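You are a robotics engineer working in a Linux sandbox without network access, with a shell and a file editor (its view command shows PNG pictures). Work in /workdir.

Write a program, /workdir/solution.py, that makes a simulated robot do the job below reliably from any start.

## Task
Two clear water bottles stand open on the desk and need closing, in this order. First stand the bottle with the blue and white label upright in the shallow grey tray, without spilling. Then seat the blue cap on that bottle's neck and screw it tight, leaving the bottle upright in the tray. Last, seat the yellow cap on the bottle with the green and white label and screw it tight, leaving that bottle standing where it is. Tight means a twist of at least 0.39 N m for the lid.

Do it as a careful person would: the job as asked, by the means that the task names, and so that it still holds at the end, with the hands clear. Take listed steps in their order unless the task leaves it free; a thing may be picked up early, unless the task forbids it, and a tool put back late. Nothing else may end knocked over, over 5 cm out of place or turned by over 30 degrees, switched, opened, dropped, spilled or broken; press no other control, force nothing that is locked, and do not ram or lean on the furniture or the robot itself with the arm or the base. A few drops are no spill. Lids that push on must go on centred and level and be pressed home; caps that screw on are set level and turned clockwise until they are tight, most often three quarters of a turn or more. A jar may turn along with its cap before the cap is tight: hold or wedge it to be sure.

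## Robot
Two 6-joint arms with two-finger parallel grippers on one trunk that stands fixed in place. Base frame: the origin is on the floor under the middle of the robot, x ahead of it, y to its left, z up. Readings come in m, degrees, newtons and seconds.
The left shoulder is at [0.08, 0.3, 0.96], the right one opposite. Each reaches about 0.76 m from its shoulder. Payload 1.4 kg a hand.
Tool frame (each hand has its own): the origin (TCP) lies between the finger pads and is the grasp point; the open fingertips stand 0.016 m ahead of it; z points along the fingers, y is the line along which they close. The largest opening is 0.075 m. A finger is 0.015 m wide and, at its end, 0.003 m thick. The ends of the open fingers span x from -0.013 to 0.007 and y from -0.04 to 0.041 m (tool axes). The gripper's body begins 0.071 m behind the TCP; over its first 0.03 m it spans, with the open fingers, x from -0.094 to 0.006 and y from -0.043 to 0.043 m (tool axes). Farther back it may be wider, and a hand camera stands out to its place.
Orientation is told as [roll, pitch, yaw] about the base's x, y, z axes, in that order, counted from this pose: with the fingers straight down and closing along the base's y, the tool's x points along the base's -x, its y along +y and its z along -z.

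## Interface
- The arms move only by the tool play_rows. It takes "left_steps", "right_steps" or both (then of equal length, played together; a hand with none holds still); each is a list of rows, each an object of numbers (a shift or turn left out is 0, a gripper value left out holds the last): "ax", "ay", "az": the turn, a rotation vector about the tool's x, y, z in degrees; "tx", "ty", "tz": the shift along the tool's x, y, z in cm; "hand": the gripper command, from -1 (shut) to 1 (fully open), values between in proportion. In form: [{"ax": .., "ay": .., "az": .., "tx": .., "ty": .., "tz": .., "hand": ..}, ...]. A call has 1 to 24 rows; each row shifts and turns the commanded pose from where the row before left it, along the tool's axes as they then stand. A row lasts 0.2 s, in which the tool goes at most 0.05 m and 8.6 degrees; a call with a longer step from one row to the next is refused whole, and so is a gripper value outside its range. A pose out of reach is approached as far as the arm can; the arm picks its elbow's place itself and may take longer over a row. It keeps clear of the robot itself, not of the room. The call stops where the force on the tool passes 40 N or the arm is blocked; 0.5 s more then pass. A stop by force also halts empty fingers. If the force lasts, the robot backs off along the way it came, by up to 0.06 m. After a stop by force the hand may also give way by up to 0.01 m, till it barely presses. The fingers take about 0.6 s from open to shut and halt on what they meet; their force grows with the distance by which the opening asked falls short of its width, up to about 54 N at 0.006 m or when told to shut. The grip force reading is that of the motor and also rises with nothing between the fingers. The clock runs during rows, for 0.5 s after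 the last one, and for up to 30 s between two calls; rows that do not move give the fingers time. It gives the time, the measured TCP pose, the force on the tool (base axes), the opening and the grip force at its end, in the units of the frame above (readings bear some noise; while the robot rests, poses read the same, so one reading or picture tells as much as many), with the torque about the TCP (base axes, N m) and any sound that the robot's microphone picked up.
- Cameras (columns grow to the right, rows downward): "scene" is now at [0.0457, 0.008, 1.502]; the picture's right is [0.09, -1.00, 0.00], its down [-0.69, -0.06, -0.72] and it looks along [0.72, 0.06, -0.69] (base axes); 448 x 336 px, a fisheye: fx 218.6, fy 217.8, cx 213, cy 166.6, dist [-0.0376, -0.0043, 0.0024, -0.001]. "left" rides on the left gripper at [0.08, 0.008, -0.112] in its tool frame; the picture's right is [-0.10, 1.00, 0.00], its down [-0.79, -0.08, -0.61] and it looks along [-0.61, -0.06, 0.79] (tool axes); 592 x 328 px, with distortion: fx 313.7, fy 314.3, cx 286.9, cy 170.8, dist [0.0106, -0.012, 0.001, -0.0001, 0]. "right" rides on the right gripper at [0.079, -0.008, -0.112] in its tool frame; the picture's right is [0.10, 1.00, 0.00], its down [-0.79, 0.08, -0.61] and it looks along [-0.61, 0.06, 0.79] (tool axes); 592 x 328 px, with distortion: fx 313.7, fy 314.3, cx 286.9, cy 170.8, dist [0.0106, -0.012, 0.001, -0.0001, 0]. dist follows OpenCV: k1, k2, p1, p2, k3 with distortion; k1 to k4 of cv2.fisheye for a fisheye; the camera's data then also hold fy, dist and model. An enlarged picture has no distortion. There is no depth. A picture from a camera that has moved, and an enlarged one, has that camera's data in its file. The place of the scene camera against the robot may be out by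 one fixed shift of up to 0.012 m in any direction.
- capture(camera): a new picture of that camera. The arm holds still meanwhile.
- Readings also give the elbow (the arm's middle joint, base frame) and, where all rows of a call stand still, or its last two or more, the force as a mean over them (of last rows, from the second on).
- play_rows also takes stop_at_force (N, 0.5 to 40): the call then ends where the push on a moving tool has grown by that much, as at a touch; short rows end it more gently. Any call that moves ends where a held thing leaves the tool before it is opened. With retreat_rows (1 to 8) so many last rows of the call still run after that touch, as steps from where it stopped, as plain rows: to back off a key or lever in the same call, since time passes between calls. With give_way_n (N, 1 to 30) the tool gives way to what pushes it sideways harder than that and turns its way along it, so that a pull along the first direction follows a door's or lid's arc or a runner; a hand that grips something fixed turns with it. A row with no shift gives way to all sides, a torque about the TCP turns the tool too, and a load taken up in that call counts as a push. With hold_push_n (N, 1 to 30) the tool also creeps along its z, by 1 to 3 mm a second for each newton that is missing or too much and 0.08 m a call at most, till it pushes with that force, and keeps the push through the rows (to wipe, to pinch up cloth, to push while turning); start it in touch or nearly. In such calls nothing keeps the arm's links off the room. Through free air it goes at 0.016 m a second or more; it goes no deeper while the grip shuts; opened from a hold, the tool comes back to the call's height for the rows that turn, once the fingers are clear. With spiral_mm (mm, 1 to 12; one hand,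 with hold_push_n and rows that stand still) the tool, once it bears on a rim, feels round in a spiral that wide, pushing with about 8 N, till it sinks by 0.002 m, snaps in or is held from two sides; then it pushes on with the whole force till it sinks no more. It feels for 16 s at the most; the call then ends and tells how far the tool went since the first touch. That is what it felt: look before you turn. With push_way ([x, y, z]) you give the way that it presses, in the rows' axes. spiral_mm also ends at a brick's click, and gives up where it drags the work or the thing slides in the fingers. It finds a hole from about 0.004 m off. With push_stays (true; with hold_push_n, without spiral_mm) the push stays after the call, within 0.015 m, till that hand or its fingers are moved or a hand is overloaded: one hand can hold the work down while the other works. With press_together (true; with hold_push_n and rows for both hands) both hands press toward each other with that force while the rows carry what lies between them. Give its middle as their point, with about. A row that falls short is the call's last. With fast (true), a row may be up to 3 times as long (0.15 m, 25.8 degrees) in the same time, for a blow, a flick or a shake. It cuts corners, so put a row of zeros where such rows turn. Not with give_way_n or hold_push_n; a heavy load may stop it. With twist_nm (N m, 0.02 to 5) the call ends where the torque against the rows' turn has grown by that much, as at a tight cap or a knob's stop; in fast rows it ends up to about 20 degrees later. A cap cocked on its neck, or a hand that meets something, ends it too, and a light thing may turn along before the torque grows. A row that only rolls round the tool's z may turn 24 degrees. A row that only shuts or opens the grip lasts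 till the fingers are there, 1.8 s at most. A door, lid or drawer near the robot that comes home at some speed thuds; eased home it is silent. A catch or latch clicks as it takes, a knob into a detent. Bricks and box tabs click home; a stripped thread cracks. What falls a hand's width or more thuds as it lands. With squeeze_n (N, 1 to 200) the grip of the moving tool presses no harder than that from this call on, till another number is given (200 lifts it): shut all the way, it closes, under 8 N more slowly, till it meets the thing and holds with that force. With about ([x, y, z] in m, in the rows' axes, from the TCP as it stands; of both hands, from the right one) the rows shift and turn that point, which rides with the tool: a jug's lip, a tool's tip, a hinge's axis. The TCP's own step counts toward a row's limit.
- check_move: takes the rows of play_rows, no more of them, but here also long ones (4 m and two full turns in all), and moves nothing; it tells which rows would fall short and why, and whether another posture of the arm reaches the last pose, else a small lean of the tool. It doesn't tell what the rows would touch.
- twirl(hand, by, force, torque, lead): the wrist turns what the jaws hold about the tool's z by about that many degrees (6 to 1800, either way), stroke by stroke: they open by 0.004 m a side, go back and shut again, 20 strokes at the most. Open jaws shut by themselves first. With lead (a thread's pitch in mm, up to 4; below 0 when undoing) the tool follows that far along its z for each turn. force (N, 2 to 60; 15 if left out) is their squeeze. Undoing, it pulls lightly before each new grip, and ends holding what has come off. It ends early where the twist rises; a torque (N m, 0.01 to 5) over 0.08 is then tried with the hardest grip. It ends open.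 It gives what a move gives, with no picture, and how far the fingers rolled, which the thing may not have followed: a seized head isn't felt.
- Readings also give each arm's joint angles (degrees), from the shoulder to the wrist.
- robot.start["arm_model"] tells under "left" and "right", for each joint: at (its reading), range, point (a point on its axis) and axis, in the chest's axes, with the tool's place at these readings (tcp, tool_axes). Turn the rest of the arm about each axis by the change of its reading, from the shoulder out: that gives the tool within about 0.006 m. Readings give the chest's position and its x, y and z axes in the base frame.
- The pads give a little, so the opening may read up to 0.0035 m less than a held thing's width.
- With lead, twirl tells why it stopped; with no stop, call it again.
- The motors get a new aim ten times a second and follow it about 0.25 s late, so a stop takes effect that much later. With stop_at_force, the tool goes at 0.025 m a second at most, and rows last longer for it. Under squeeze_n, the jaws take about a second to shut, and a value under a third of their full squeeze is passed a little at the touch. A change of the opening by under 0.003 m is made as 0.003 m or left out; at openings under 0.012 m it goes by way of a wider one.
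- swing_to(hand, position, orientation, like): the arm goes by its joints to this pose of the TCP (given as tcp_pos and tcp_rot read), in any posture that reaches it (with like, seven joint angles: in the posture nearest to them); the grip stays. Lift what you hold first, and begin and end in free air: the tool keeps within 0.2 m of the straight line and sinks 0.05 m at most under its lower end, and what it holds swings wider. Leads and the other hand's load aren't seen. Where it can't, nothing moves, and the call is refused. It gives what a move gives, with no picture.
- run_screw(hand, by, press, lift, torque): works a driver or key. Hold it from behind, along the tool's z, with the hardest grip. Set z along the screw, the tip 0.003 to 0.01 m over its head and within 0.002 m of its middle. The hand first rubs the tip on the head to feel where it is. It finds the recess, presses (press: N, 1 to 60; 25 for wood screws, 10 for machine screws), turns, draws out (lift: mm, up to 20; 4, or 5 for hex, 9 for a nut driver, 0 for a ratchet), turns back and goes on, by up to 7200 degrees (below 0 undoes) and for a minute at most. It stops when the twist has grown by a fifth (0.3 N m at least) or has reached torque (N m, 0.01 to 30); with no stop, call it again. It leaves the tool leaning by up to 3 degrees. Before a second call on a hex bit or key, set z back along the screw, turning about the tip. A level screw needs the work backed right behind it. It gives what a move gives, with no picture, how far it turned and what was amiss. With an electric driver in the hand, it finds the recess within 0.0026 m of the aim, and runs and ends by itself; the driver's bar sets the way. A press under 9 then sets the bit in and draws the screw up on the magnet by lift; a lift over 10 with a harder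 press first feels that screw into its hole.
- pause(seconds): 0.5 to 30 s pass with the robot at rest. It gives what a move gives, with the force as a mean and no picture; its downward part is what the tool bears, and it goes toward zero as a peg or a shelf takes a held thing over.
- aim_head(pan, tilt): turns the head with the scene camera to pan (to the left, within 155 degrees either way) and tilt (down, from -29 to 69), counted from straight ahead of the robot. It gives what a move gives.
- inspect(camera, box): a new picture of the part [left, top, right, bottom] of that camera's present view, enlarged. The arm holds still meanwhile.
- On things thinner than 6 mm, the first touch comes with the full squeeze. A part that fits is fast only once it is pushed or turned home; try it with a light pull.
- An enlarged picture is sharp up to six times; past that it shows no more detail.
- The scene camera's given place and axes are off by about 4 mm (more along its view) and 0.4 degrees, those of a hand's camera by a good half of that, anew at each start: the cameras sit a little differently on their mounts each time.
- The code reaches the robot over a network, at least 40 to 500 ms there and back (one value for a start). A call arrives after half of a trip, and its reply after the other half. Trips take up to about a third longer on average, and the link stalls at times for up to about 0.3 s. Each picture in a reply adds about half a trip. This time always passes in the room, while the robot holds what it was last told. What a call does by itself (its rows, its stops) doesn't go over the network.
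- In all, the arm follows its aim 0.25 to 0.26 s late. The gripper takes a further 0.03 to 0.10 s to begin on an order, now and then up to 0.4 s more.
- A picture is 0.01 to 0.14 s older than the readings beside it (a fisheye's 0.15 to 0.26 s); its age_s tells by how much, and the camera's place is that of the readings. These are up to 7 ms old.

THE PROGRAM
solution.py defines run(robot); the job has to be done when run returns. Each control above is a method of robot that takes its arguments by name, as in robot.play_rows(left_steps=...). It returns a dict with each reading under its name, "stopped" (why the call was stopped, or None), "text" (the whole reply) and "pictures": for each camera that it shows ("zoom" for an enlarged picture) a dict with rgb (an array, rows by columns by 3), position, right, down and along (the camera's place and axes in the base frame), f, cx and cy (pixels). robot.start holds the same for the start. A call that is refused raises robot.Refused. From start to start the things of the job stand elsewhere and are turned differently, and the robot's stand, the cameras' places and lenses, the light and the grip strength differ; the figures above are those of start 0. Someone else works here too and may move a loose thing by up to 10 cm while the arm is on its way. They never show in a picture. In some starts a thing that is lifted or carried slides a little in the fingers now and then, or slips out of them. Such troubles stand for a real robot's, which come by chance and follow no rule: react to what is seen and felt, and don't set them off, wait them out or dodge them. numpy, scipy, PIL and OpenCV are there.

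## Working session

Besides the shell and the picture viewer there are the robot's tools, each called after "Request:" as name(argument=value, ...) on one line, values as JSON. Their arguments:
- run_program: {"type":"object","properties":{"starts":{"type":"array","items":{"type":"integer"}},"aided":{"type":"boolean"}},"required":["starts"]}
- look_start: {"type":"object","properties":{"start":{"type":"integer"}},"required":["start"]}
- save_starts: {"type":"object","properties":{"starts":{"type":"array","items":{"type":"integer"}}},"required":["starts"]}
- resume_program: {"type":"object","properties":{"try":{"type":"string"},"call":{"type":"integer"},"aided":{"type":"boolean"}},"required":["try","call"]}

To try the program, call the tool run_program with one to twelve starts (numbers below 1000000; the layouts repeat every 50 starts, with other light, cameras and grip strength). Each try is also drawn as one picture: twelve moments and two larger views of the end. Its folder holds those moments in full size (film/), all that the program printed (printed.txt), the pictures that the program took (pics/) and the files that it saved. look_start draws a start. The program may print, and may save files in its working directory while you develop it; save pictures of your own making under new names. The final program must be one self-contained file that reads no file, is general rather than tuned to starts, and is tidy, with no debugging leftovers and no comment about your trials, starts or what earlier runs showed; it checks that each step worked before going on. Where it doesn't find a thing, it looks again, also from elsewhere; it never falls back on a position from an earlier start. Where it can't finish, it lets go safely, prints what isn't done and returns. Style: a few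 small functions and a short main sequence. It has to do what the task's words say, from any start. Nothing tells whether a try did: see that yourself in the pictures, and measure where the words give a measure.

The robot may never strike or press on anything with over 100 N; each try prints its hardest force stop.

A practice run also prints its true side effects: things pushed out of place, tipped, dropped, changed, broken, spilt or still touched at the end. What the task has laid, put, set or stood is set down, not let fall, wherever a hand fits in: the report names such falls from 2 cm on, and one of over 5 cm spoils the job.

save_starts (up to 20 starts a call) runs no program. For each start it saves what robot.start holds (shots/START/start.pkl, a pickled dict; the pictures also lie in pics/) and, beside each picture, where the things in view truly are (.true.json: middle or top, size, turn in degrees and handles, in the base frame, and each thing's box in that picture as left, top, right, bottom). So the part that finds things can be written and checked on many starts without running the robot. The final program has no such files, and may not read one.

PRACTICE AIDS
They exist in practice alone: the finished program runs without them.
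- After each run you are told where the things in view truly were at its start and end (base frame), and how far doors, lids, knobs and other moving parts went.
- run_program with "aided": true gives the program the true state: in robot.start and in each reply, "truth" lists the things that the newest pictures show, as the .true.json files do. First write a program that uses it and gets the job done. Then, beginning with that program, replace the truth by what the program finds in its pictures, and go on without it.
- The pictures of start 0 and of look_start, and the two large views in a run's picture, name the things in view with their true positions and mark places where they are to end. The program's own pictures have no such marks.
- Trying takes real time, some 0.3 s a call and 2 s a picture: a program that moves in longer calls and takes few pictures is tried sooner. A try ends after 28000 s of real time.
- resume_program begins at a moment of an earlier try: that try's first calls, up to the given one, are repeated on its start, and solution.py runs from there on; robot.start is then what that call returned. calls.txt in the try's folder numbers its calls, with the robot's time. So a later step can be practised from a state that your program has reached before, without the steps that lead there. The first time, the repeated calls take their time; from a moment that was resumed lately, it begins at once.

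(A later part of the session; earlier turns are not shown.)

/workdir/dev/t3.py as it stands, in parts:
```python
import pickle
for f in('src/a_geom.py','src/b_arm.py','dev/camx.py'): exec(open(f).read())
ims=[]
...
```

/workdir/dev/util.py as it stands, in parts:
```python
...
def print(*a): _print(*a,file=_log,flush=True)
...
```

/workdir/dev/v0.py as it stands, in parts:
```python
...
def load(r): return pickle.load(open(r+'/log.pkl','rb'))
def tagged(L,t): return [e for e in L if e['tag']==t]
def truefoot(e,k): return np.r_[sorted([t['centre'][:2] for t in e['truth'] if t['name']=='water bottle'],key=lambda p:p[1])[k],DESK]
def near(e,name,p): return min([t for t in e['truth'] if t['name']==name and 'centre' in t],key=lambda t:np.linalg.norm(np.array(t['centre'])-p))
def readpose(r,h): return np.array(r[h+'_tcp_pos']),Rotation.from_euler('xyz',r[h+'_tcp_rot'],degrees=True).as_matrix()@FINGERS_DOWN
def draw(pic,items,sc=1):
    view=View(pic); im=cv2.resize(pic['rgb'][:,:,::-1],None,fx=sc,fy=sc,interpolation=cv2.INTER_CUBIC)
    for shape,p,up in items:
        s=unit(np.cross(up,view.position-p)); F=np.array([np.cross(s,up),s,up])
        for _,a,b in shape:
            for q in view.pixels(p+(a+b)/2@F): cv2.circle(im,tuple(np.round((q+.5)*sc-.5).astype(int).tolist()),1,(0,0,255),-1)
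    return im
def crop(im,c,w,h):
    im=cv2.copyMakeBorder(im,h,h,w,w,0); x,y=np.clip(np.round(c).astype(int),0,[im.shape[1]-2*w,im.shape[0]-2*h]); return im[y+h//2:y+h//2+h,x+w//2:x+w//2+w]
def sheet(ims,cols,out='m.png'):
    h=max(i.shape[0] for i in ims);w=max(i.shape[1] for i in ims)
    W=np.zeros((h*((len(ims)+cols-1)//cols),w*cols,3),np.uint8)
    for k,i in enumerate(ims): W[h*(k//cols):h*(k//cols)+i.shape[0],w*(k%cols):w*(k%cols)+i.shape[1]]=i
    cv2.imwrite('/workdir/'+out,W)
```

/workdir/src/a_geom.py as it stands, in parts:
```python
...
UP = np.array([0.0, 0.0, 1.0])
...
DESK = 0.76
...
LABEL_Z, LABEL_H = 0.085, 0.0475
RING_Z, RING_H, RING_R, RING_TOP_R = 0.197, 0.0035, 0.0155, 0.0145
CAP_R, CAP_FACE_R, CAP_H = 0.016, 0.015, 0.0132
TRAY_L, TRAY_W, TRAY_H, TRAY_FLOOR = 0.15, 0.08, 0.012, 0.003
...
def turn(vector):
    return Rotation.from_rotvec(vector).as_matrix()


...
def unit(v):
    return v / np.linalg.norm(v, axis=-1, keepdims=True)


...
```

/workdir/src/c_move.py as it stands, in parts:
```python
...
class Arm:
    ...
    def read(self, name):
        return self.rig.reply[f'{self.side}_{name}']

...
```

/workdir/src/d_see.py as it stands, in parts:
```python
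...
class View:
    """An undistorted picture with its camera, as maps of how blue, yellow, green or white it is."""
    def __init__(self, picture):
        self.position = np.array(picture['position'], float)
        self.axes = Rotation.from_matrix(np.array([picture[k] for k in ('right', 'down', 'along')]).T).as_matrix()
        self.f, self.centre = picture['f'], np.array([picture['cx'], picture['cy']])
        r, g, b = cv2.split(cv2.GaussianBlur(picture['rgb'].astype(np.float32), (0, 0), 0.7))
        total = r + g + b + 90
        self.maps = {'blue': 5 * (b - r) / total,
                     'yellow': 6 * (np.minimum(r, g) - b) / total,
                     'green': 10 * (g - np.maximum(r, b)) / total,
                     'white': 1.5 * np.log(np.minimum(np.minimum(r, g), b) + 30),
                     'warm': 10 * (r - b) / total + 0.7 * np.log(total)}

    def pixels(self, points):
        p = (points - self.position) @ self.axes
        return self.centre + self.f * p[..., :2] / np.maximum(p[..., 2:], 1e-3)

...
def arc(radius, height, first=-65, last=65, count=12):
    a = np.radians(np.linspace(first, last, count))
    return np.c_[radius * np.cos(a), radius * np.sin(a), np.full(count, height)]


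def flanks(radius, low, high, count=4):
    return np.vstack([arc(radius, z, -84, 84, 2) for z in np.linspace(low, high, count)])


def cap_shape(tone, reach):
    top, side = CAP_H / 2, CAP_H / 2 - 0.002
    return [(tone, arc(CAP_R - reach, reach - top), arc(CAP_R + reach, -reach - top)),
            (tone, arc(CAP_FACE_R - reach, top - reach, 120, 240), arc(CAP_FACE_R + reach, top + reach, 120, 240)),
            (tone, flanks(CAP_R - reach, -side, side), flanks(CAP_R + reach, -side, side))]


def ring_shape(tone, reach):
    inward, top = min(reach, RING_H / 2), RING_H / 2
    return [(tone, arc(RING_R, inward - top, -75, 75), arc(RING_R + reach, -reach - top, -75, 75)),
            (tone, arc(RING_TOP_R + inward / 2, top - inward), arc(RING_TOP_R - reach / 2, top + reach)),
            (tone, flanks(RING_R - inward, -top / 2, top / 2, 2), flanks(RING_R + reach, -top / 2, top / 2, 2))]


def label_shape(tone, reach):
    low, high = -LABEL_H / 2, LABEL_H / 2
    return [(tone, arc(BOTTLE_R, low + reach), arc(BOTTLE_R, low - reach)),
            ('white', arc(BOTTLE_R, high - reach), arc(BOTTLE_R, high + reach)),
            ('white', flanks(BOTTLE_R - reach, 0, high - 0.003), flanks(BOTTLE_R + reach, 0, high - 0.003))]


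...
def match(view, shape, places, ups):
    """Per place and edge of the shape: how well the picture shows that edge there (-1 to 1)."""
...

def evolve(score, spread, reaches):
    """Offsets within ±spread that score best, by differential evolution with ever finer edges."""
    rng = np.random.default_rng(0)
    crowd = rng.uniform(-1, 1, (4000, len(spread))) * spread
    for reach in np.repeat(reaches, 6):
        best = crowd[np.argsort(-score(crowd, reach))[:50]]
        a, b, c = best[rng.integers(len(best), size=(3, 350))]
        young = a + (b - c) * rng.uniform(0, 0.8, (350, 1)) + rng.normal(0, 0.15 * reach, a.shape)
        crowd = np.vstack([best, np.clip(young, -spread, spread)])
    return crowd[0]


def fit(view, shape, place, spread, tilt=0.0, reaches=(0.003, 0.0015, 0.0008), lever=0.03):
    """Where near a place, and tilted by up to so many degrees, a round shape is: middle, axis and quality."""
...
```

View /workdir/m.png

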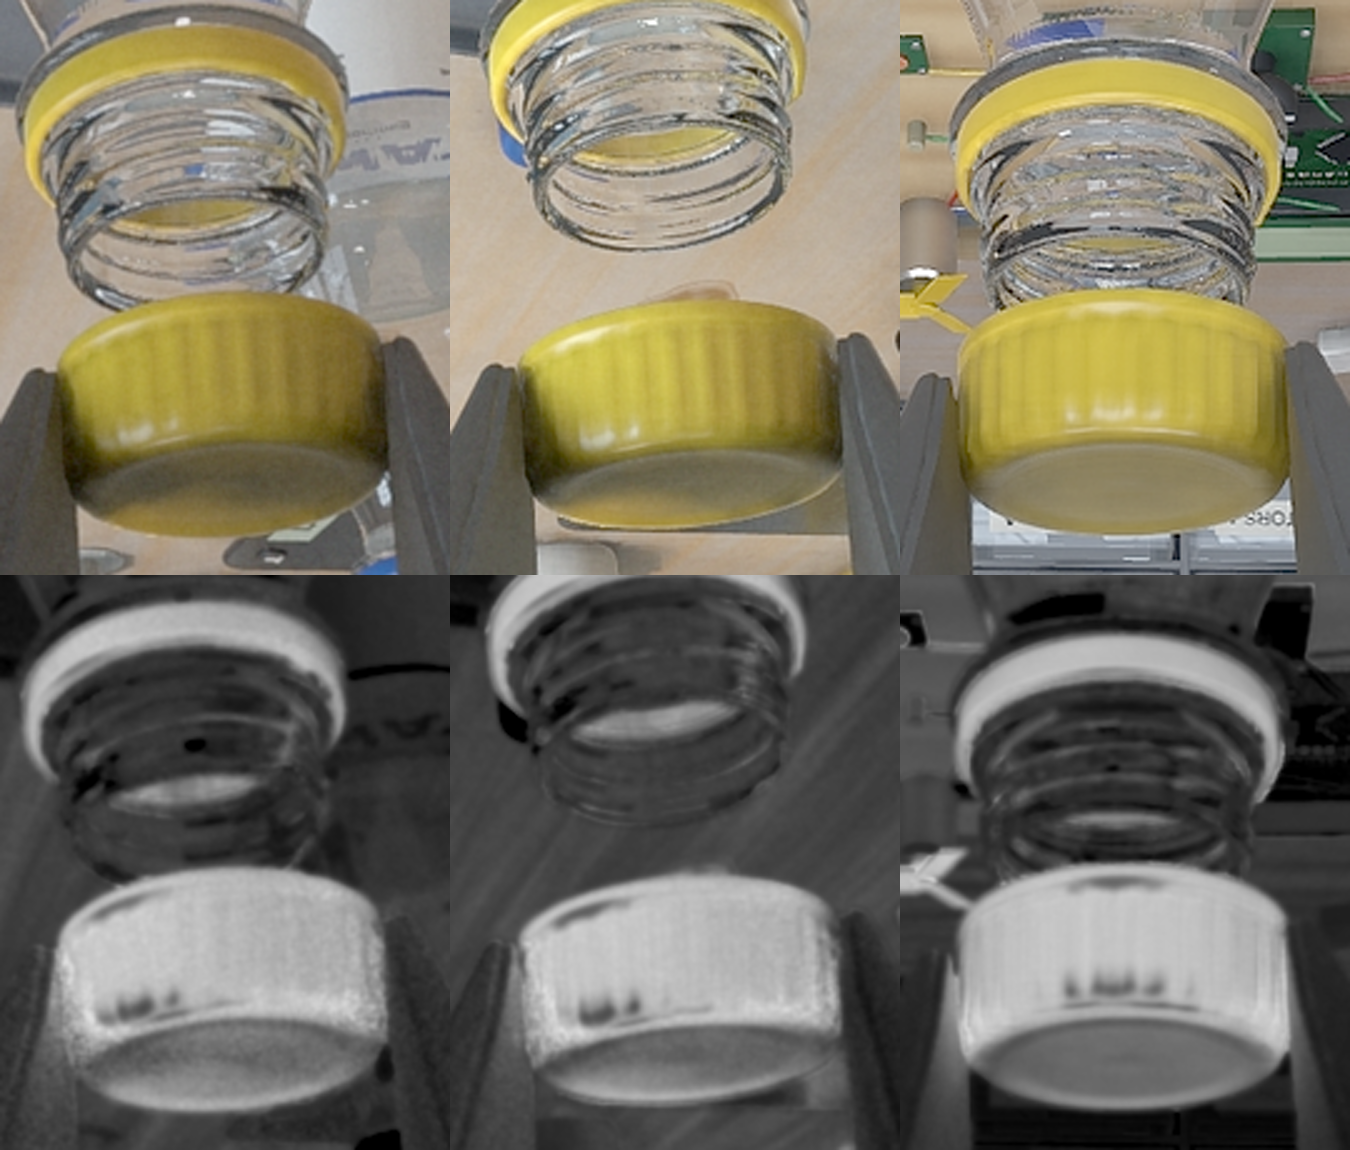

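```bash
cd /workdir && python3 - <<'E'
s=open('src/d_see.py').read()
s=s.replace("total = r + g + b + 90","total = r + g + b + 20")
s=s.replace("'blue': 5 * (b - r) / total","'blue': 3 * (b - r) / total").replace("'yellow': 6 *","'yellow': 4 *").replace("'green': 10 *","'green': 7 *")
a=s.index("def cap_shape"); b=s.index("def label_shape")
s=s[:a]+'''def cap_shape(tone, reach):
    top, side, r = CAP_H / 2, CAP_H / 2 - 0.003, CAP_R - CAP_EDGE
    return [(tone, arc(r - reach, reach - top), arc(r + reach, -reach - top)),
            (tone, arc(r - reach, top - reach, 120, 240), arc(r + reach, top + reach, 120, 240)),
            (tone, flanks(CAP_R - reach, -side, side), flanks(CAP_R + reach, -side, side))]


def ring_shape(tone, reach):
    inward, top = min(reach, RING_H / 2), RING_H / 2
    return [(tone, arc(RING_R - inward / 2, inward - top), arc(RING_R + reach / 2, -reach - top)),
            (tone, arc(RING_TOP_R + inward / 2, top - inward), arc(RING_TOP_R - reach / 2, top + reach)),
            (tone, flanks(RING_R - inward, -top / 2, top / 2), flanks(RING_R + reach, -top / 2, top / 2))]


'''+s[b:]
open('src/d_see.py','w').write(s)
s=open('src/a_geom.py').read()
s=s.replace("CAP_R, CAP_FACE_R, CAP_H = 0.016, 0.015, 0.0132","CAP_R, CAP_EDGE, CAP_H = 0.016, 0.001, 0.0132")
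open('src/a_geom.py','w').write(s)
E
cat > dev/v8.py <<'E'
exec(open('/workdir/dev/v0.py').read())
# cap size from the scene zooms and desk views
for r in sorted(glob.glob('runs/010*')):
    L=load(r); out=[]
    for t,tone,k in (('zbcap','blue',0),('zycap','yellow',1)):
        e=tagged(L,t)[0]; v=View(e['pic']); ls=sorted([x['centre'] for x in L[0]['truth'] if x['name']=='lid'],key=lambda c:c[1])
        if k>=len(ls): continue
        p=np.array(ls[k]); best=[]
        for CAP_R in np.arange(.0145,.0172,.0002):
            c,u,s=fit(v,partial(cap_shape,tone),p,[.02,.02,0],0,(.003,.0015,.0008)); best.append((s[2].round(2),round(CAP_R*1000,1),(1000*(c-p)).round(1)))
        out.append(max(best,key=lambda b:b[0]))
    CAP_R=.016
    e=tagged(L,'zprecap')[0]; v=View(e['pic']); p=np.array(near(e,'lid',readpose(e['read'],'left')[0])['centre'])
    c,u,s=fit(v,partial(cap_shape,'yellow'),p,.025,10,(.003,.0015,.0007,.0003),.015); P,A=readpose(e['read'],'left')
    print(r[-7:],out,'precap',(1000*(c-p)@A).round(1),np.degrees(u[:2]).round(1),s.round(2))
E
python3 dev/v8.py
cat > dev/v6.py <<'E'
exec(open('/workdir/dev/v0.py').read())
items=[]
RE=(.002,.001,.0005,.0003)
for r in sorted(glob.glob('runs/010*')):
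    L=load(r); neck=truefoot(L[0],1)
    for e in tagged(L,'zhover'):
        v=View(e['pic']); p,A=readpose(e['read'],'left'); t=near(e,'lid',p); nk=np.r_[near(e,'water bottle',neck+.1*UP)['centre'][:2],DESK]
        items.append([r[-7:],v,p,A,t,nk,e])
def fitall(show):
    out=[];E=[]
    for n,v,p,A,t,nk,e in items:
        c,cu,cs=fit(v,partial(cap_shape,'yellow'),p+A@[-.001,0,.012],.015,10,RE,.015)
        g,gu,gs=fit(v,partial(ring_shape,'yellow'),c-.033*UP,.016,12,RE,.015)
        out.append([v,c,cu,g,gu])
        up=unit(cu+gu); Rr=turn(np.cross(up,UP)); h=unit(np.r_[A[:2,2],0]); F=np.array([h,np.cross(UP,h),UP])
        d=F@Rr@(c-g); dt=F@(np.array(t['centre'])-nk-RING_Z*UP); E.append(np.r_[1000*(d-dt),np.degrees(F@(gu-cu))[:2],1000*(c-np.array(t['centre']))@A])
        if show: print(n,'tool',(1000*(c-p)@A).round(1),'est',(1000*d).round(1),'err',(1000*(d-dt)).round(1),'cup',np.degrees(F@cu)[:2].round(1),'rup',np.degrees(F@gu)[:2].round(1),t['tilt'],cs.round(2),gs.round(2))
    print('mean',np.mean(E,0).round(1),'sd',np.std(E,0).round(1)); return out
names=['CAP_EDGE','CAP_H','RING_H','RING_TOP_R']
for it in range(4):
    out=fitall(it==3)
    def tot(x):
        globals().update(zip(names,x))
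        return -sum(match(v,cap_shape('yellow',.0003),c[None],cu[None]).mean()+match(v,ring_shape('yellow',.0003),g[None],gu[None]).mean() for v,c,cu,g,gu in out)
    x=np.array([globals()[n] for n in names])
    r=minimize(tot,x,method='Nelder-Mead',options=dict(initial_simplex=x+np.vstack([np.zeros(4),np.eye(4)*.0005]),xatol=2e-5)); print(r.x*1000,r.fun); tot(r.x)
E
python3 dev/v6.py
```

```text
_start1 [(np.float32(0.63), np.float64(14.9), array([-0.9, -2.5,  0. ])), (np.float32(0.46), np.float64(15.3), array([-0.3, -3.3,  0. ]))] precap [-2.1 -3.  10.2] [0.8 1.1] [0.61 0.55 0.37]
start12 [(np.float32(0.6), np.float64(14.9), array([ 8.4, -0.5,  0. ])), (np.float32(0.25), np.float64(15.9), array([11.7, 12.9,  0. ]))] precap [-7.5  1.8  8. ] [-3.4  0.1] [0.53 0.49 0.34]
start25 [(np.float32(0.59), np.float64(14.9), array([ 9.4, -5.2,  0. ])), (np.float32(0.46), np.float64(15.3), array([7.2, 0.8, 0. ]))] precap [-7.5 -0.2  6.2] [-2.9 -1.1] [0.57 0.55 0.35]
_start4 [(np.float32(0.59), np.float64(15.1), array([-3.6, -1.3,  0. ])), (np.float32(0.51), np.float64(15.7), array([-2.5,  3.7,  0. ]))] precap [-5.7 -4.8 -0.2] [-2.2  2.8] [0.57 0.56 0.24]
_start5 [(np.float32(0.62), np.float64(14.9), array([ 3.9, -2.5,  0. ])), (np.float32(0.47), np.float64(15.5), array([ 7. , -0.5,  0. ]))] precap [ 0.2 -0.6 12.3] [2.8 1.3] [0.61 0.58 0.38]
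_start7 [(np.float32(0.6), np.float64(15.1), array([ 9.1, -1.1,  0. ])), (np.float32(0.48), np.float64(15.5), array([8.4, 5.6, 0. ]))] precap [-3.7  1.7  4.6] [-0.3 -3.5] [0.61 0.57 0.41]
mean [ 1.3 -0.1 -3.3  4.3  0.5 -5.5 -1.5  4.8] sd [4.1 0.8 2.6 3.  1.7 4.8 3.9 4.1]
[ 0.9104 13.1406  3.9185 14.4237] -17.668182373046875
mean [ 1.1 -0.1 -3.1  4.1  0.2 -5.3 -1.6  4.5] sd [3.8 0.8 2.3 2.8 1.2 4.7 3.9 4.2]
[ 0.8458 13.0854  3.8498 14.2845] -17.82157325744629
mean [ 1.4 -0.1 -3.2  3.9 -0.  -5.5 -1.6  4.8] sd [3.7 0.8 2.2 2.9 1.2 4.7 3.9 4. ]
[ 0.758  13.0148  3.7948 14.1859] -17.886104583740234
_start1 tool [-3.8 -0.7 21.6] est [-1.  -1.1 31.1] err [-2.  -0.2 -0.9] cup [1.4 0.9] rup [7.2 1.6] 0 [0.67 0.42 0.39] [0.52 0.52 0.42]
_start1 tool [-3.4 -1.3 20.3] est [ 2.8 -0.4 30. ] err [ 1.4 -0.2 -3. ] cup [1.9 1.1] rup [2.5 2.9] 1 [0.66 0.35 0.39] [0.53 0.54 0.56]
_start1 tool [-3.2 -1.4 20.2] est [ 3.4  0.7 29.6] err [-0.1  0.3 -2.4] cup [1.7 0.8] rup [4.9 2.2] 2 [0.67 0.43 0.29] [0.53 0.5  0.43]
start12 tool [-6.5 -0.7 21.9] est [ 5.8  6.2 19.5] err [ 2.8  0.6 -4.5] cup [-0.2 -2.2] rup [ 2.2 -1.4] 4 [0.61 0.51 0.42] [0.55 0.56 0.47]
start12 tool [-7.4 -1.  23.8] est [ 5.6  4.3 19.1] err [ 5.  -0.2 -3.9] cup [-0.5 -3.8] rup [ 2.  -1.4] 4 [0.64 0.3  0.51] [0.54 0.56 0.52]
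start12 tool [-8.7 -1.1 24.4] est [ 6.8  0.5 19.1] err [ 7.7 -1.6 -5.9] cup [-1.4 -2.7] rup [ 1.4 -2.6] 3 [0.57 0.48 0.36] [0.52 0.55 0.49]
start25 tool [-6.8  0.  24.4] est [ 4.6 10.9 18.4] err [ 0.1  2.2 -5.6] cup [-1.9 -3.7] rup [ 2.2 -1.4] 5 [0.62 0.49 0.41] [0.54 0.55 0.49]
start25 tool [-8.4 -0.6 26.5] est [-1.4  2.1 20.2] err [ 0.8 -0.2 -3.8] cup [-3.3 -2.1] rup [ 4.  -2.5] 3 [0.58 0.44 0.36] [0.51 0.53 0.39]
start25 tool [-8.  -1.  26.3] est [ 1.5 -0.7 20.4] err [ 2.9 -0.4 -2.6] cup [-2.9 -2. ] rup [ 5.  -2.6] 1 [0.54 0.4  0.29] [0.53 0.51 0.38]
_start4 tool [ 1.2 -4.  15.3] est [ 1.5  0.4 22. ] err [ 4.6 -0.5 -5. ] cup [-2.6  2.6] rup [1.4 2. ] 2 [0.67 0.41 0.47] [0.55 0.52 0.48]
_start4 tool [ 1.8 -3.7 14.3] est [-1.7 -0.6 25.6] err [ 1.4  0.2 -3.4] cup [-1.9  1.6] rup [2.1 2. ] 0 [0.52 0.57 0.47] [0.54 0.55 0.55]
_start4 tool [ 1.1 -3.4 15.1] est [-2.7 -2.  22.8] err [-1.4 -0.2 -1.2] cup [-0.6  1.8] rup [6.7 0.7] 2 [0.61 0.29 0.53] [0.5  0.55 0.43]
_start5 tool [-7.3 -0.3 21.5] est [ 4.5 -6.5 36.2] err [ 2.1 -0.7 -2.8] cup [3.1 1.7] rup [7.6 0.7] 1 [0.66 0.45 0.36] [0.58 0.58 0.55]
_start5 tool [-6.1 -1.2 19.5] est [ 3.3 -6.2 37. ] err [-1.3 -0.9 -2. ] cup [4.  1.9] rup [6.4 1.9] 1 [0.61 0.29 0.34] [0.57 0.56 0.55]
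_start5 tool [-10.6  -1.1  26.6] est [12.2 -0.6 33.7] err [ 5.9  0.3 -4.3] cup [1.6 0.4] rup [5.6 4.2] 3 [0.55 0.37 0.32] [0.53 0.54 0.44]
_start7 tool [-4.8  2.8 20.4] est [12.6 -0.4 19.7] err [ 9.8 -0.9 -9.3] cup [-0.3 -1.7] rup [-4.2 -3.3] 1 [0.62 0.43 0.37] [0.51 0.52 0.73]
_start7 tool [-6.2  2.7 21.8] est [ 7.4  0.3 24.1] err [ 5.4  0.4 -3.9] cup [-1.6 -3.7] rup [ 4.  -3.9] 0 [0.65 0.52 0.37] [0.56 0.56 0.53]
_start7 tool [-2.6  2.4 15.8] est [-2.1 -1.1 30.8] err [-2.6 -0.2 -1.2] cup [ 2.  -2.4] rup [ 5.4 -4.1] 1 [0.65 0.35 0.44] [0.54 0.55 0.47]
mean [ 2.4 -0.1 -3.6  3.8  0.4 -5.8 -1.5  5.2] sd [3.4 0.8 2.  2.6 1.4 4.5 3.9 4.4]
[ 0.6718 12.962   3.7345 14.1192] -18.015209197998047
```

```bash
cd /workdir && cat > dev/v9.py <<'E'
exec(open('/workdir/dev/v0.py').read())
items=[]
for r in sorted(glob.glob('runs/010*')):
    L=load(r); neck=truefoot(L[0],1)
    for e in tagged(L,'zhover'):
        v=View(e['pic']); p,A=readpose(e['read'],'left'); t=near(e,'lid',p); nk=np.r_[near(e,'water bottle',neck+.1*UP)['centre'][:2],DESK]
        items.append([r[-7:],v,p,A,t,nk,e])
CAP_EDGE,CAP_H,RING_H,RING_TOP_R=.0008,.013,.0038,.0142
def fitall(RE,show=0):
    out=[];E=[]
    for n,v,p,A,t,nk,e in items:
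        c,cu,cs=fit(v,partial(cap_shape,'yellow'),p+A@[-.001,0,.012],.015,10,RE,.015)
        g,gu,gs=fit(v,partial(ring_shape,'yellow'),c-.033*UP,.016,12,RE,.015)
        out.append([v,c,cu,g,gu])
        up=unit(cu+gu); Rr=turn(np.cross(up,UP)); h=unit(np.r_[A[:2,2],0]); F=np.array([h,np.cross(UP,h),UP])
        d=F@Rr@(c-g); dt=F@(np.array(t['centre'])-nk-RING_Z*UP); E.append(np.r_[1000*(d-dt),np.degrees(F@(gu-cu))[:2],100*cs.mean(),100*gs.mean()])
        if show: print(n,'tool',(1000*(c-p)@A).round(1),'est',(1000*d).round(1),'err',(1000*(d-dt)).round(1),'cup',np.degrees(F@cu)[:2].round(1),'rup',np.degrees(F@gu)[:2].round(1),t['tilt'],cs.round(2),gs.round(2))
    print('mean',np.mean(E,0).round(1),'sd',np.std(E,0).round(1)); return out
if __name__=='__main__':
  fitall((.002,.001,.0005,.0003))
  fitall((.002,.001,.0005)+(.0003,)*5)
  fitall((.002,.001,.0005)+(.0002,)*5)
  o=fitall((.002,.001)+(.0005,)*5,1)
  sheet([cv2.resize(crop(draw(i[6]['pic'],[(cap_shape('yellow',.0003),c,cu),(ring_shape('yellow',.0003),g,gu)],2),2*v.pixels((c+g)/2),340,500),None,fx=1,fy=1) for i,(v,c,cu,g,gu) in list(zip(items,o))[-4:]],4)
E
python3 dev/v9.py
```

```text
mean [-0.3 -0.  -2.2  4.7  0.4 47.5 50.9] sd [4.3 0.8 2.6 3.  1.3 3.4 4.1]
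mean [ 2.3 -0.2 -4.   2.6  0.1 47.6 53.2] sd [3.4 0.8 2.  2.4 1.3 3.3 2.5]
mean [ 1.7 -0.1 -3.4  3.5  0.4 36.6 39.7] sd [3.2 0.8 2.1 2.9 1.2 2.7 2.9]
_start1 tool [-3.9 -0.8 21.8] est [ 1.6 -1.4 29.6] err [ 0.5 -0.4 -2.4] cup [0.6 1.2] rup [4.9 1.4] 0 [0.76 0.54 0.58] [0.66 0.66 0.65]
_start1 tool [-3.3 -1.3 20.1] est [ 2.9 -0.3 29.9] err [ 1.5 -0.1 -3.1] cup [1.4 0.7] rup [2.2 2.9] 1 [0.76 0.43 0.52] [0.7  0.66 0.71]
_start1 tool [-3.  -1.5 19.8] est [ 5.6  0.7 27.7] err [ 2.1  0.2 -4.3] cup [1.2 0.1] rup [1.4 2.4] 2 [0.75 0.57 0.44] [0.68 0.64 0.62]
start12 tool [-6.8 -0.6 22.4] est [ 6.2  6.3 19.4] err [ 3.2  0.7 -4.6] cup [-0.8 -2.3] rup [ 1.7 -1.1] 4 [0.73 0.66 0.6 ] [0.7  0.68 0.63]
start12 tool [-7.6 -0.9 23.9] est [ 6.8  4.2 18.3] err [ 6.2 -0.2 -4.7] cup [-0.9 -3.9] rup [ 0.9 -0.7] 4 [0.76 0.38 0.63] [0.7  0.7  0.69]
start12 tool [-9.1 -0.9 25.2] est [ 6.8  0.9 19.3] err [ 7.7 -1.2 -5.7] cup [-2.6 -3.3] rup [ 1.4 -3.2] 3 [0.71 0.57 0.49] [0.69 0.64 0.65]
start25 tool [-7.1  0.1 25. ] est [ 5.  11.  18.2] err [ 0.5  2.2 -5.8] cup [-2.6 -3.7] rup [ 1.5 -1.2] 5 [0.72 0.64 0.58] [0.69 0.66 0.64]
start25 tool [-8.8 -0.4 27.1] est [ 2.6  2.1 17.4] err [ 4.8 -0.2 -6.6] cup [-4.5 -2.7] rup [-0.2 -1.3] 3 [0.69 0.6  0.5 ] [0.67 0.65 0.62]
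start25 tool [-9.  -1.  27.9] est [ 6.8 -0.8 16.9] err [ 8.2 -0.5 -6.1] cup [-4.7 -3.1] rup [ 1.5 -2.6] 1 [0.64 0.6  0.43] [0.69 0.61 0.6 ]
_start4 tool [ 0.9 -3.9 15.7] est [ 2.3  0.6 21.7] err [ 5.3 -0.3 -5.3] cup [-3.5  2.6] rup [0.7 2.4] 2 [0.79 0.54 0.64] [0.71 0.65 0.66]
_start4 tool [ 1.9 -3.7 14.4] est [-0.3 -0.3 24.4] err [ 2.7  0.5 -4.6] cup [-2.3 -0.1] rup [0.1 1. ] 0 [0.59 0.69 0.67] [0.7  0.69 0.69]
_start4 tool [ 1.1 -3.4 15.3] est [-2.8 -1.7 22.7] err [-1.5  0.1 -1.3] cup [-1.3  1.6] rup [3.1 1. ] 2 [0.71 0.37 0.64] [0.69 0.68 0.59]
_start5 tool [-7.5 -0.5 21.9] est [ 4.8 -6.8 36.2] err [ 2.5 -0.9 -2.8] cup [2.9 1.8] rup [7.2 0.9] 1 [0.76 0.59 0.52] [0.73 0.71 0.69]
_start5 tool [-5.5 -1.2 18.7] est [ 2.7 -5.9 36.8] err [-2.  -0.6 -2.2] cup [4.1 1.4] rup [5.9 1.2] 1 [0.72 0.42 0.49] [0.73 0.69 0.71]
_start5 tool [-10.6  -1.   26.6] est [11.6 -0.6 34.3] err [ 5.3  0.3 -3.7] cup [0.4 0.6] rup [5.8 4.2] 3 [0.66 0.52 0.44] [0.67 0.66 0.61]
_start7 tool [-4.7  3.1 20.1] est [12.9 -0.2 19.4] err [10.1 -0.7 -9.6] cup [-1.3 -1.6] rup [-5.4 -3.4] 1 [0.72 0.55 0.57] [0.69 0.63 0.83]
_start7 tool [-2.4  2.4 15.7] est [ 0.7  0.3 26.3] err [-1.3  0.4 -1.7] cup [ 1.7 -4.5] rup [ 2.5 -4.2] 0 [0.74 0.61 0.54] [0.71 0.68 0.68]
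_start7 tool [-2.5  2.4 15.7] est [-3.  -0.7 31.4] err [-3.4  0.2 -0.6] cup [ 1.8 -3.4] rup [ 5.3 -4.3] 1 [0.74 0.47 0.56] [0.68 0.67 0.59]
mean [ 2.9 -0.  -4.2  2.8  0.8 60.3 67.2] sd [3.7 0.7 2.2 2.3 1.5 3.7 2.5]
```

View /workdir/m.png

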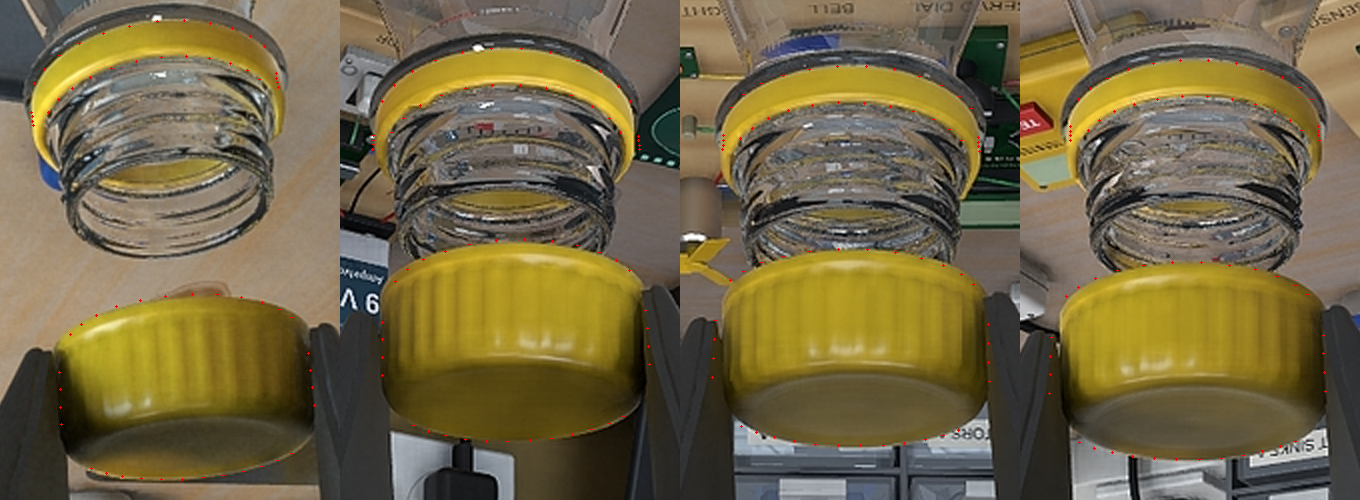

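```bash
cd /workdir && python3 - <<'E'
s=open('src/d_see.py').read()
a=s.index("def evolve")
s=s[:a]+'''def evolve(score, size, reaches):
    """The point of the cube ±1 that scores best, by differential evolution with ever finer edges."""
    rng = np.random.default_rng(0)
    crowd = rng.uniform(-1, 1, (5000, size))
    for reach in np.repeat(reaches, 10):
        best = crowd[np.argsort(-score(crowd, reach))[:60]]
        a, b, c = best[rng.integers(len(best), size=(3, 300))]
        young = a + (b - c) * rng.uniform(0.2, 1, (300, 1)) + rng.normal(0, 4 * reach, a.shape)
        crowd = np.vstack([best, np.clip(young, -1, 1)])
    return crowd[0]


def fit(view, shape, place, box, tilt, reaches, up=UP):
    """Finds a round shape within the box (rows: its half edges) round a place, tilted by up to so many degrees."""
    def poses(x):
        return place + x[:, :3] @ box, unit(up + np.radians(tilt) * x[:, 3:] @ np.eye(3)[:2])

    def score(x, reach):
        return match(view, shape(reach), *poses(x)).mean(axis=1)

    middle, axis = poses(evolve(score, 5, reaches)[None])
    return middle[0], axis[0], match(view, shape(reaches[-1]), middle, axis)[0]


def sight_box(view, place, depth, across):
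    """A search box that is so deep along the line of sight and so wide across it."""
    along = unit(place - view.position)
    side = unit(np.cross(along, UP))
    return np.array([depth * along, across * side, across * np.cross(along, side)])
'''
open('src/d_see.py','w').write(s)
s=open('src/a_geom.py').read()
s=s.replace("0.016, 0.001, 0.0132","0.016, 0.0008, 0.013").replace("0.197, 0.0035, 0.0155, 0.0145","0.197, 0.0038, 0.0155, 0.0142")
open('src/a_geom.py','w').write(s)
E
cat > dev/v9.py <<'E'
exec(open('/workdir/dev/v0.py').read())
items=[]; RE=(.002,.001,.0005,.0005)
def undist(pic):
    K=np.array([[pic['f'],0,pic['cx']],[0,pic['fy'],pic['cy']],[0,0,1]]); K2=K.copy(); K2[1,1]=K[0,0]
    return dict(pic,rgb=cv2.undistort(pic['rgb'],K,np.array(pic['dist']),None,K2))
for r in sorted(glob.glob('runs/010*')):
    L=load(r); neck=truefoot(L[0],1)
    e=tagged(L,'touch')[0]; v=View(undist(e['pic'])); p,A=readpose(e['read'],'left'); q=p+A@[-.003,0,.012]
    c,cu,cs=fit(v,partial(cap_shape,'yellow'),q,sight_box(v,q,.02,.012),10,(.002,.001,.0007)); inhand=(c-p)@A
    print(r[-7:],'touch',(1000*inhand).round(1),(1000*(near(e,'lid',p)['centre']-p)@A).round(1),np.degrees(cu[:2]).round(1),cs.round(2))
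    for e in tagged(L,'zhover'):
        v=View(e['pic']); p,A=readpose(e['read'],'left'); t=near(e,'lid',p); nk=np.r_[near(e,'water bottle',neck+.1*UP)['centre'][:2],DESK]
        items.append([r[-7:],v,p,A,t,nk,e,inhand])
def fitall(RE,show=0):
    out=[];E=[]
    for n,v,p,A,t,nk,e,inhand in items:
        q=p+A@(inhand*[1,0,1]); c,cu,cs=fit(v,partial(cap_shape,'yellow'),q,sight_box(v,q,0,.008),10,RE)
        q=c-.031*UP; g,gu,gs=fit(v,partial(ring_shape,'yellow'),q,sight_box(v,q,.02,.016),12,RE)
        out.append([v,c,cu,g,gu])
        up=unit(cu+gu); Rr=turn(np.cross(up,UP)); h=unit(np.r_[A[:2,2],0]); F=np.array([h,np.cross(UP,h),UP])
        d=F@Rr@(c-g); dt=F@(np.array(t['centre'])-nk-RING_Z*UP); E.append(np.r_[1000*(d-dt),np.degrees(F@(gu-cu))[:2],100*cs.mean(),100*gs.mean()])
        if show: print(n,'tool',(1000*(c-p)@A).round(1),'est',(1000*d).round(1),'err',(1000*(d-dt)).round(1),'cup',np.degrees(F@cu)[:2].round(1),'rup',np.degrees(F@gu)[:2].round(1),t['tilt'],cs.round(2),gs.round(2))
    print('mean',np.mean(E,0).round(1),'sd',np.std(E,0).round(1)); return out
if __name__=='__main__':
  o=fitall(RE,1)
E
python3 dev/v9.py
```

```text
_start1 touch [-3.6 -2.3 21.9] [-0.6  0.2 11.6] [0.2 2.2] [0.66 0.59 0.5 ]
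start12 touch [-8.5  1.7 25.3] [ 1.   0.5 14.2] [-4.2  3.3] [0.56 0.51 0.45]
start25 touch [-6.4 -1.3 25.3] [ 2.7  0.  18. ] [-3.3 -0. ] [0.61 0.46 0.44]
_start4 touch [-1.4 -5.  19.5] [ 6.6 -0.1 16.7] [-5.3  5.2] [0.65 0.59 0.57]
_start5 touch [-7.3  0.1 22.9] [-5.  -0.2  9.2] [1.5 1.4] [0.65 0.56 0.55]
_start7 touch [-4.1  0.3 19.5] [ 0.3 -0.8 15.3] [-1.1 -3.5] [0.68 0.6  0.56]
_start1 tool [-3.9 -0.8 21.7] est [ 0.3 -1.2 30.6] err [-0.7 -0.3 -1.4] cup [-0.1  0.7] rup [7.6 1.6] 0 [0.76 0.53 0.57] [0.65 0.65 0.61]
_start1 tool [-4.1 -1.1 21.5] est [ 4.4  1.2 29.2] err [ 3.1  1.5 -3.8] cup [ 1.3 -4.3] rup [2.4 2.9] 1 [0.68 0.3  0.43] [0.7  0.66 0.71]
_start1 tool [-4.  -1.5 21.6] est [ 7.7  0.7 26.9] err [ 4.1  0.2 -5.1] cup [0.2 0.2] rup [1.5 2.3] 2 [0.75 0.58 0.4 ] [0.68 0.64 0.62]
start12 tool [-8.5 -0.8 25.3] est [ 6.7  6.4 20.5] err [ 3.7  0.8 -3.5] cup [-2.8 -2.1] rup [ 6.2 -1.2] 4 [0.68 0.64 0.52] [0.69 0.67 0.56]
start12 tool [-8.4 -1.1 25.3] est [ 6.3  4.1 19.7] err [ 5.7 -0.3 -3.3] cup [-2.2 -3.3] rup [ 5.5 -1.1] 4 [0.73 0.38 0.62] [0.68 0.68 0.63]
start12 tool [-9.  -0.9 25. ] est [ 6.7  0.8 19.5] err [ 7.6 -1.2 -5.5] cup [-2.4 -3.4] rup [ 2.9 -3.3] 3 [0.71 0.57 0.48] [0.68 0.64 0.64]
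start25 tool [-7.1  0.1 24.9] est [ 3.  11.3 19.8] err [-1.5  2.5 -4.2] cup [-2.6 -3.8] rup [ 5.5 -1.4] 5 [0.72 0.64 0.58] [0.67 0.66 0.58]
start25 tool [-7.3 -0.4 24.7] est [-11.4   3.5  25.6] err [-9.2  1.3  1.6] cup [-3.5 -3.8] rup [10.1  1.4] 3 [0.72 0.61 0.4 ] [0.61 0.61 0.36]
start25 tool [-7.1 -0.9 24.8] est [-5.7  0.5 24.7] err [-4.3  0.8  1.7] cup [-3.4 -4.4] rup [11.  -0.5] 1 [0.67 0.61 0.32] [0.62 0.58 0.44]
_start4 tool [-1.4 -3.9 19.3] est [ 6.3  0.7 19.9] err [ 9.4 -0.1 -7.1] cup [-5.2  2.3] rup [0.7 2.4] 2 [0.74 0.53 0.51] [0.71 0.65 0.66]
_start4 tool [-0.8 -3.7 19.6] est [ 5.9 -0.8 21.4] err [ 8.9  0.  -7.6] cup [-7.9  3.1] rup [0.3 1.1] 0 [0.59 0.72 0.48] [0.7  0.69 0.69]
_start4 tool [-1.3 -3.3 19.3] est [ 1.1 -1.9 21.7] err [ 2.5 -0.1 -2.3] cup [-3.8  3.3] rup [6.9 0.3] 2 [0.68 0.38 0.46] [0.66 0.66 0.55]
_start5 tool [-7.9 -0.5 22.5] est [ 5.7 -6.7 35.9] err [ 3.3 -0.9 -3.1] cup [2.5 1.9] rup [7.1 0.9] 1 [0.76 0.59 0.51] [0.73 0.71 0.69]
_start5 tool [-7.9 -0.8 22.5] est [ 3.4 -5.2 38.4] err [-1.3  0.1 -0.6] cup [2.4 1.9] rup [ 9.7 -1. ] 1 [0.73 0.44 0.39] [0.71 0.63 0.58]
_start5 tool [-8.  -1.5 22.4] est [ 1.2 -0.9 39.5] err [-5.1  0.   1.5] cup [2.9 0.9] rup [11.3  4.1] 3 [0.68 0.53 0.37] [0.66 0.61 0.54]
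_start7 tool [-4.3  3.1 19.6] est [12.3 -0.2 19.6] err [ 9.5 -0.7 -9.4] cup [-1.  -1.4] rup [-5.4 -3.5] 1 [0.73 0.55 0.56] [0.69 0.63 0.83]
_start7 tool [-4.7  2.7 19.3] est [ 5.3  0.5 24.7] err [ 3.3  0.6 -3.3] cup [-0.7 -4.2] rup [ 2.6 -4.2] 0 [0.78 0.64 0.46] [0.71 0.68 0.68]
_start7 tool [-4.7  2.9 19.3] est [-0.7 -0.  31.4] err [-1.2  0.9 -0.6] cup [-0.3 -3.7] rup [ 6.9 -4.8] 1 [0.74 0.5  0.44] [0.68 0.66 0.54]
mean [ 2.1  0.3 -3.1  6.6  0.9 57.6 64.6] sd [5.1 0.9 3.1 4.4 2.7 4.6 4.9]
```

```bash
cd /workdir && python3 - <<'E'
s=open('src/d_see.py').read()
a=s.index("def evolve"); b=s.index("def fit")
s=s[:a]+'''def evolve(score, size, reaches, count=120):
    """The point of the cube ±1 that scores best, by differential evolution with ever finer edges."""
    rng = np.random.default_rng(0)
    crowd = rng.uniform(-1, 1, (6000, size))
    crowd = crowd[np.argsort(-score(crowd, reaches[0]))[:count]]
    for reach, rounds in zip(reaches, (8, 15, 70)):
        scores = score(crowd, reach)
        for _ in range(rounds):
            lead = crowd[rng.choice(np.argsort(-scores)[:count // 6], count)]
            a, b = crowd[rng.integers(count, size=(2, count))]
            young = np.clip(crowd + rng.uniform(0.3, 0.9, (count, 1)) * (lead - crowd + a - b), -1, 1)
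            trial = score(young, reach)
            crowd[trial > scores] = young[trial > scores]
            scores = np.maximum(trial, scores)
    return crowd[np.argmax(scores)]


'''+s[b:]
open('src/d_see.py','w').write(s)
s=open('src/a_geom.py').read()
s=s.replace("0.016, 0.0008, 0.013","0.0152, 0.0008, 0.0124").replace("0.197, 0.0038, 0.0155, 0.0142","0.197, 0.0037, 0.015, 0.0137")
open('src/a_geom.py','w').write(s)
E
sed -i 's/RE=(.002,.001,.0005,.0005)/RE=(.002,.001,.0004)/' dev/v9.py; time python3 dev/v9.py
```

```text
_start1 touch [ 0.4 -1.8 15.5] [-0.6  0.2 11.6] [-0.   2.3] [0.66 0.6  0.52]
start12 touch [-3.5  2.  17.4] [ 1.   0.5 14.2] [-3.4  0.7] [0.6  0.54 0.46]
start25 touch [-2.1 -0.8 18.5] [ 2.7  0.  18. ] [-3.6  0.4] [0.61 0.47 0.45]
_start4 touch [ 2.7 -4.4 12.9] [ 6.6 -0.1 16.7] [-5.7  3.3] [0.66 0.63 0.58]
_start5 touch [-2.8  0.5 15.9] [-5.  -0.2  9.2] [1.6 1.2] [0.66 0.57 0.56]
_start7 touch [ 0.2  0.7 12.7] [ 0.3 -0.8 15.3] [-1.2 -2.7] [0.69 0.61 0.58]
_start1 tool [ 0.1 -0.3 15.3] est [-0.6 -1.1 29.3] err [-1.7 -0.2 -2.7] cup [0.8 1.1] rup [4.8 1.4] 0 [0.74 0.51 0.51] [0.61 0.61 0.61]
_start1 tool [-0.1 -0.9 15.1] est [ 1.8 -0.3 29.4] err [ 0.4 -0.  -3.6] cup [0.8 1.1] rup [2.5 2.7] 1 [0.74 0.41 0.44] [0.64 0.62 0.66]
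_start1 tool [ 0.  -0.9 15.1] est [ 5.4  0.9 26.8] err [ 1.8  0.4 -5.2] cup [0.4 0.4] rup [0.9 2.2] 2 [0.73 0.55 0.34] [0.63 0.6  0.57]
start12 tool [-3.5 -0.3 17.4] est [ 5.5  6.2 18.9] err [ 2.5  0.6 -5.1] cup [-1.9 -2.5] rup [ 1.8 -1. ] 4 [0.66 0.6  0.53] [0.66 0.64 0.57]
start12 tool [-3.4 -0.6 17.5] est [ 4.5  4.2 18.5] err [ 3.9 -0.2 -4.5] cup [-1.  -3.9] rup [ 1.  -1.1] 4 [0.72 0.35 0.6 ] [0.65 0.66 0.65]
start12 tool [-4.  -0.6 17.1] est [ 2.5  0.9 20.4] err [ 3.4 -1.2 -4.6] cup [-1.7 -3.1] rup [ 1.7 -2.5] 3 [0.68 0.56 0.41] [0.63 0.62 0.59]
start25 tool [-2.8  0.5 18.1] est [ 2.6 10.7 18.6] err [-1.9  2.  -5.4] cup [-2.7 -3.7] rup [ 2.2 -1.1] 5 [0.69 0.6  0.52] [0.64 0.62 0.58]
start25 tool [-3. -0. 18.] est [-2.3  2.2 18.8] err [-0.1 -0.  -5.2] cup [-3.1 -3.1] rup [ 0.3 -1.5] 3 [0.69 0.56 0.36] [0.62 0.61 0.58]
start25 tool [-2.8 -0.5 18. ] est [ 0.9 -0.3 18.8] err [ 2.3  0.  -4.2] cup [-3.1 -3.9] rup [ 1.1 -2.3] 1 [0.64 0.55 0.3 ] [0.64 0.58 0.55]
_start4 tool [ 2.9 -3.4 12.8] est [ 7.2  0.4 17. ] err [ 10.3  -0.4 -10. ] cup [-6.1  3. ] rup [-3.5  4.9] 2 [0.72 0.51 0.47] [0.65 0.59 0.62]
_start4 tool [ 3.3 -3.1 13.1] est [ 2.6 -0.6 22.5] err [ 5.7  0.2 -6.5] cup [-8.7  3.2] rup [1.4 1.6] 0 [0.52 0.67 0.45] [0.65 0.64 0.64]
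_start4 tool [ 2.8 -2.8 12.8] est [ 1.3 -1.8 19.7] err [ 2.6  0.  -4.3] cup [-3.4  3. ] rup [2.  0.5] 2 [0.64 0.35 0.43] [0.64 0.63 0.6 ]
_start5 tool [-3.4 -0.1 15.5] est [ 2.3 -6.3 35.8] err [-0.1 -0.5 -3.2] cup [2.6 2. ] rup [7.4 0.5] 1 [0.74 0.55 0.46] [0.69 0.67 0.64]
_start5 tool [-3.3 -0.7 15.5] est [ 6.  -5.5 33.8] err [ 1.4 -0.2 -5.2] cup [2.7 1.1] rup [3.5 1.4] 1 [0.7  0.39 0.35] [0.69 0.65 0.67]
_start5 tool [-3.5 -1.1 15.4] est [ 5.4 -1.3 34.1] err [-0.8 -0.4 -3.9] cup [3.3 1.3] rup [2.7 4. ] 3 [0.66 0.47 0.34] [0.62 0.63 0.58]
_start7 tool [ 0.   3.3 12.8] est [ 8.8 -0.1 20.7] err [ 6.  -0.6 -8.3] cup [-0.2 -1.5] rup [-4.3 -3.4] 1 [0.7  0.5  0.49] [0.64 0.59 0.79]
_start7 tool [-0.3  2.9 12.6] est [ 2.   0.4 25.1] err [-0.   0.6 -2.9] cup [-0.1 -3.9] rup [ 3.2 -3.9] 0 [0.75 0.61 0.41] [0.66 0.63 0.63]
_start7 tool [-0.4  3.  12.5] est [-0.7 -0.7 29.5] err [-1.1  0.2 -2.5] cup [ 0.3 -2.4] rup [ 5.5 -4.1] 1 [0.74 0.46 0.38] [0.63 0.63 0.55]
mean [ 1.9  0.  -4.8  3.1  0.6 54.5 62.7] sd [3.  0.6 1.9 2.9 1.7 3.9 2.5]
real	0m7.241s
user	0m7.012s
sys	0m0.389s
```

```bash
cd /workdir && cat > dev/v10.py <<'E'
exec(open('/workdir/dev/v9.py').read().split("if __name__")[0].replace("    print(r[-7:],'touch'","    (r[-7:],'touch'"))
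o=fitall(RE); ims=[]
for k in (9,10,15,17,12,14):
    v,c,cu,g,gu=o[k]; pic=items[k][6]['pic']
    ims.append(crop(draw(pic,[(ring_shape('yellow',.0003),g,gu)],4),4*v.pixels(g)+[0,0],660,330))
sheet(ims,2)
E
python3 dev/v10.py
```

```text
mean [ 1.9  0.  -4.8  3.1  0.6 54.5 62.7] sd [3.  0.6 1.9 2.9 1.7 3.9 2.5]
```

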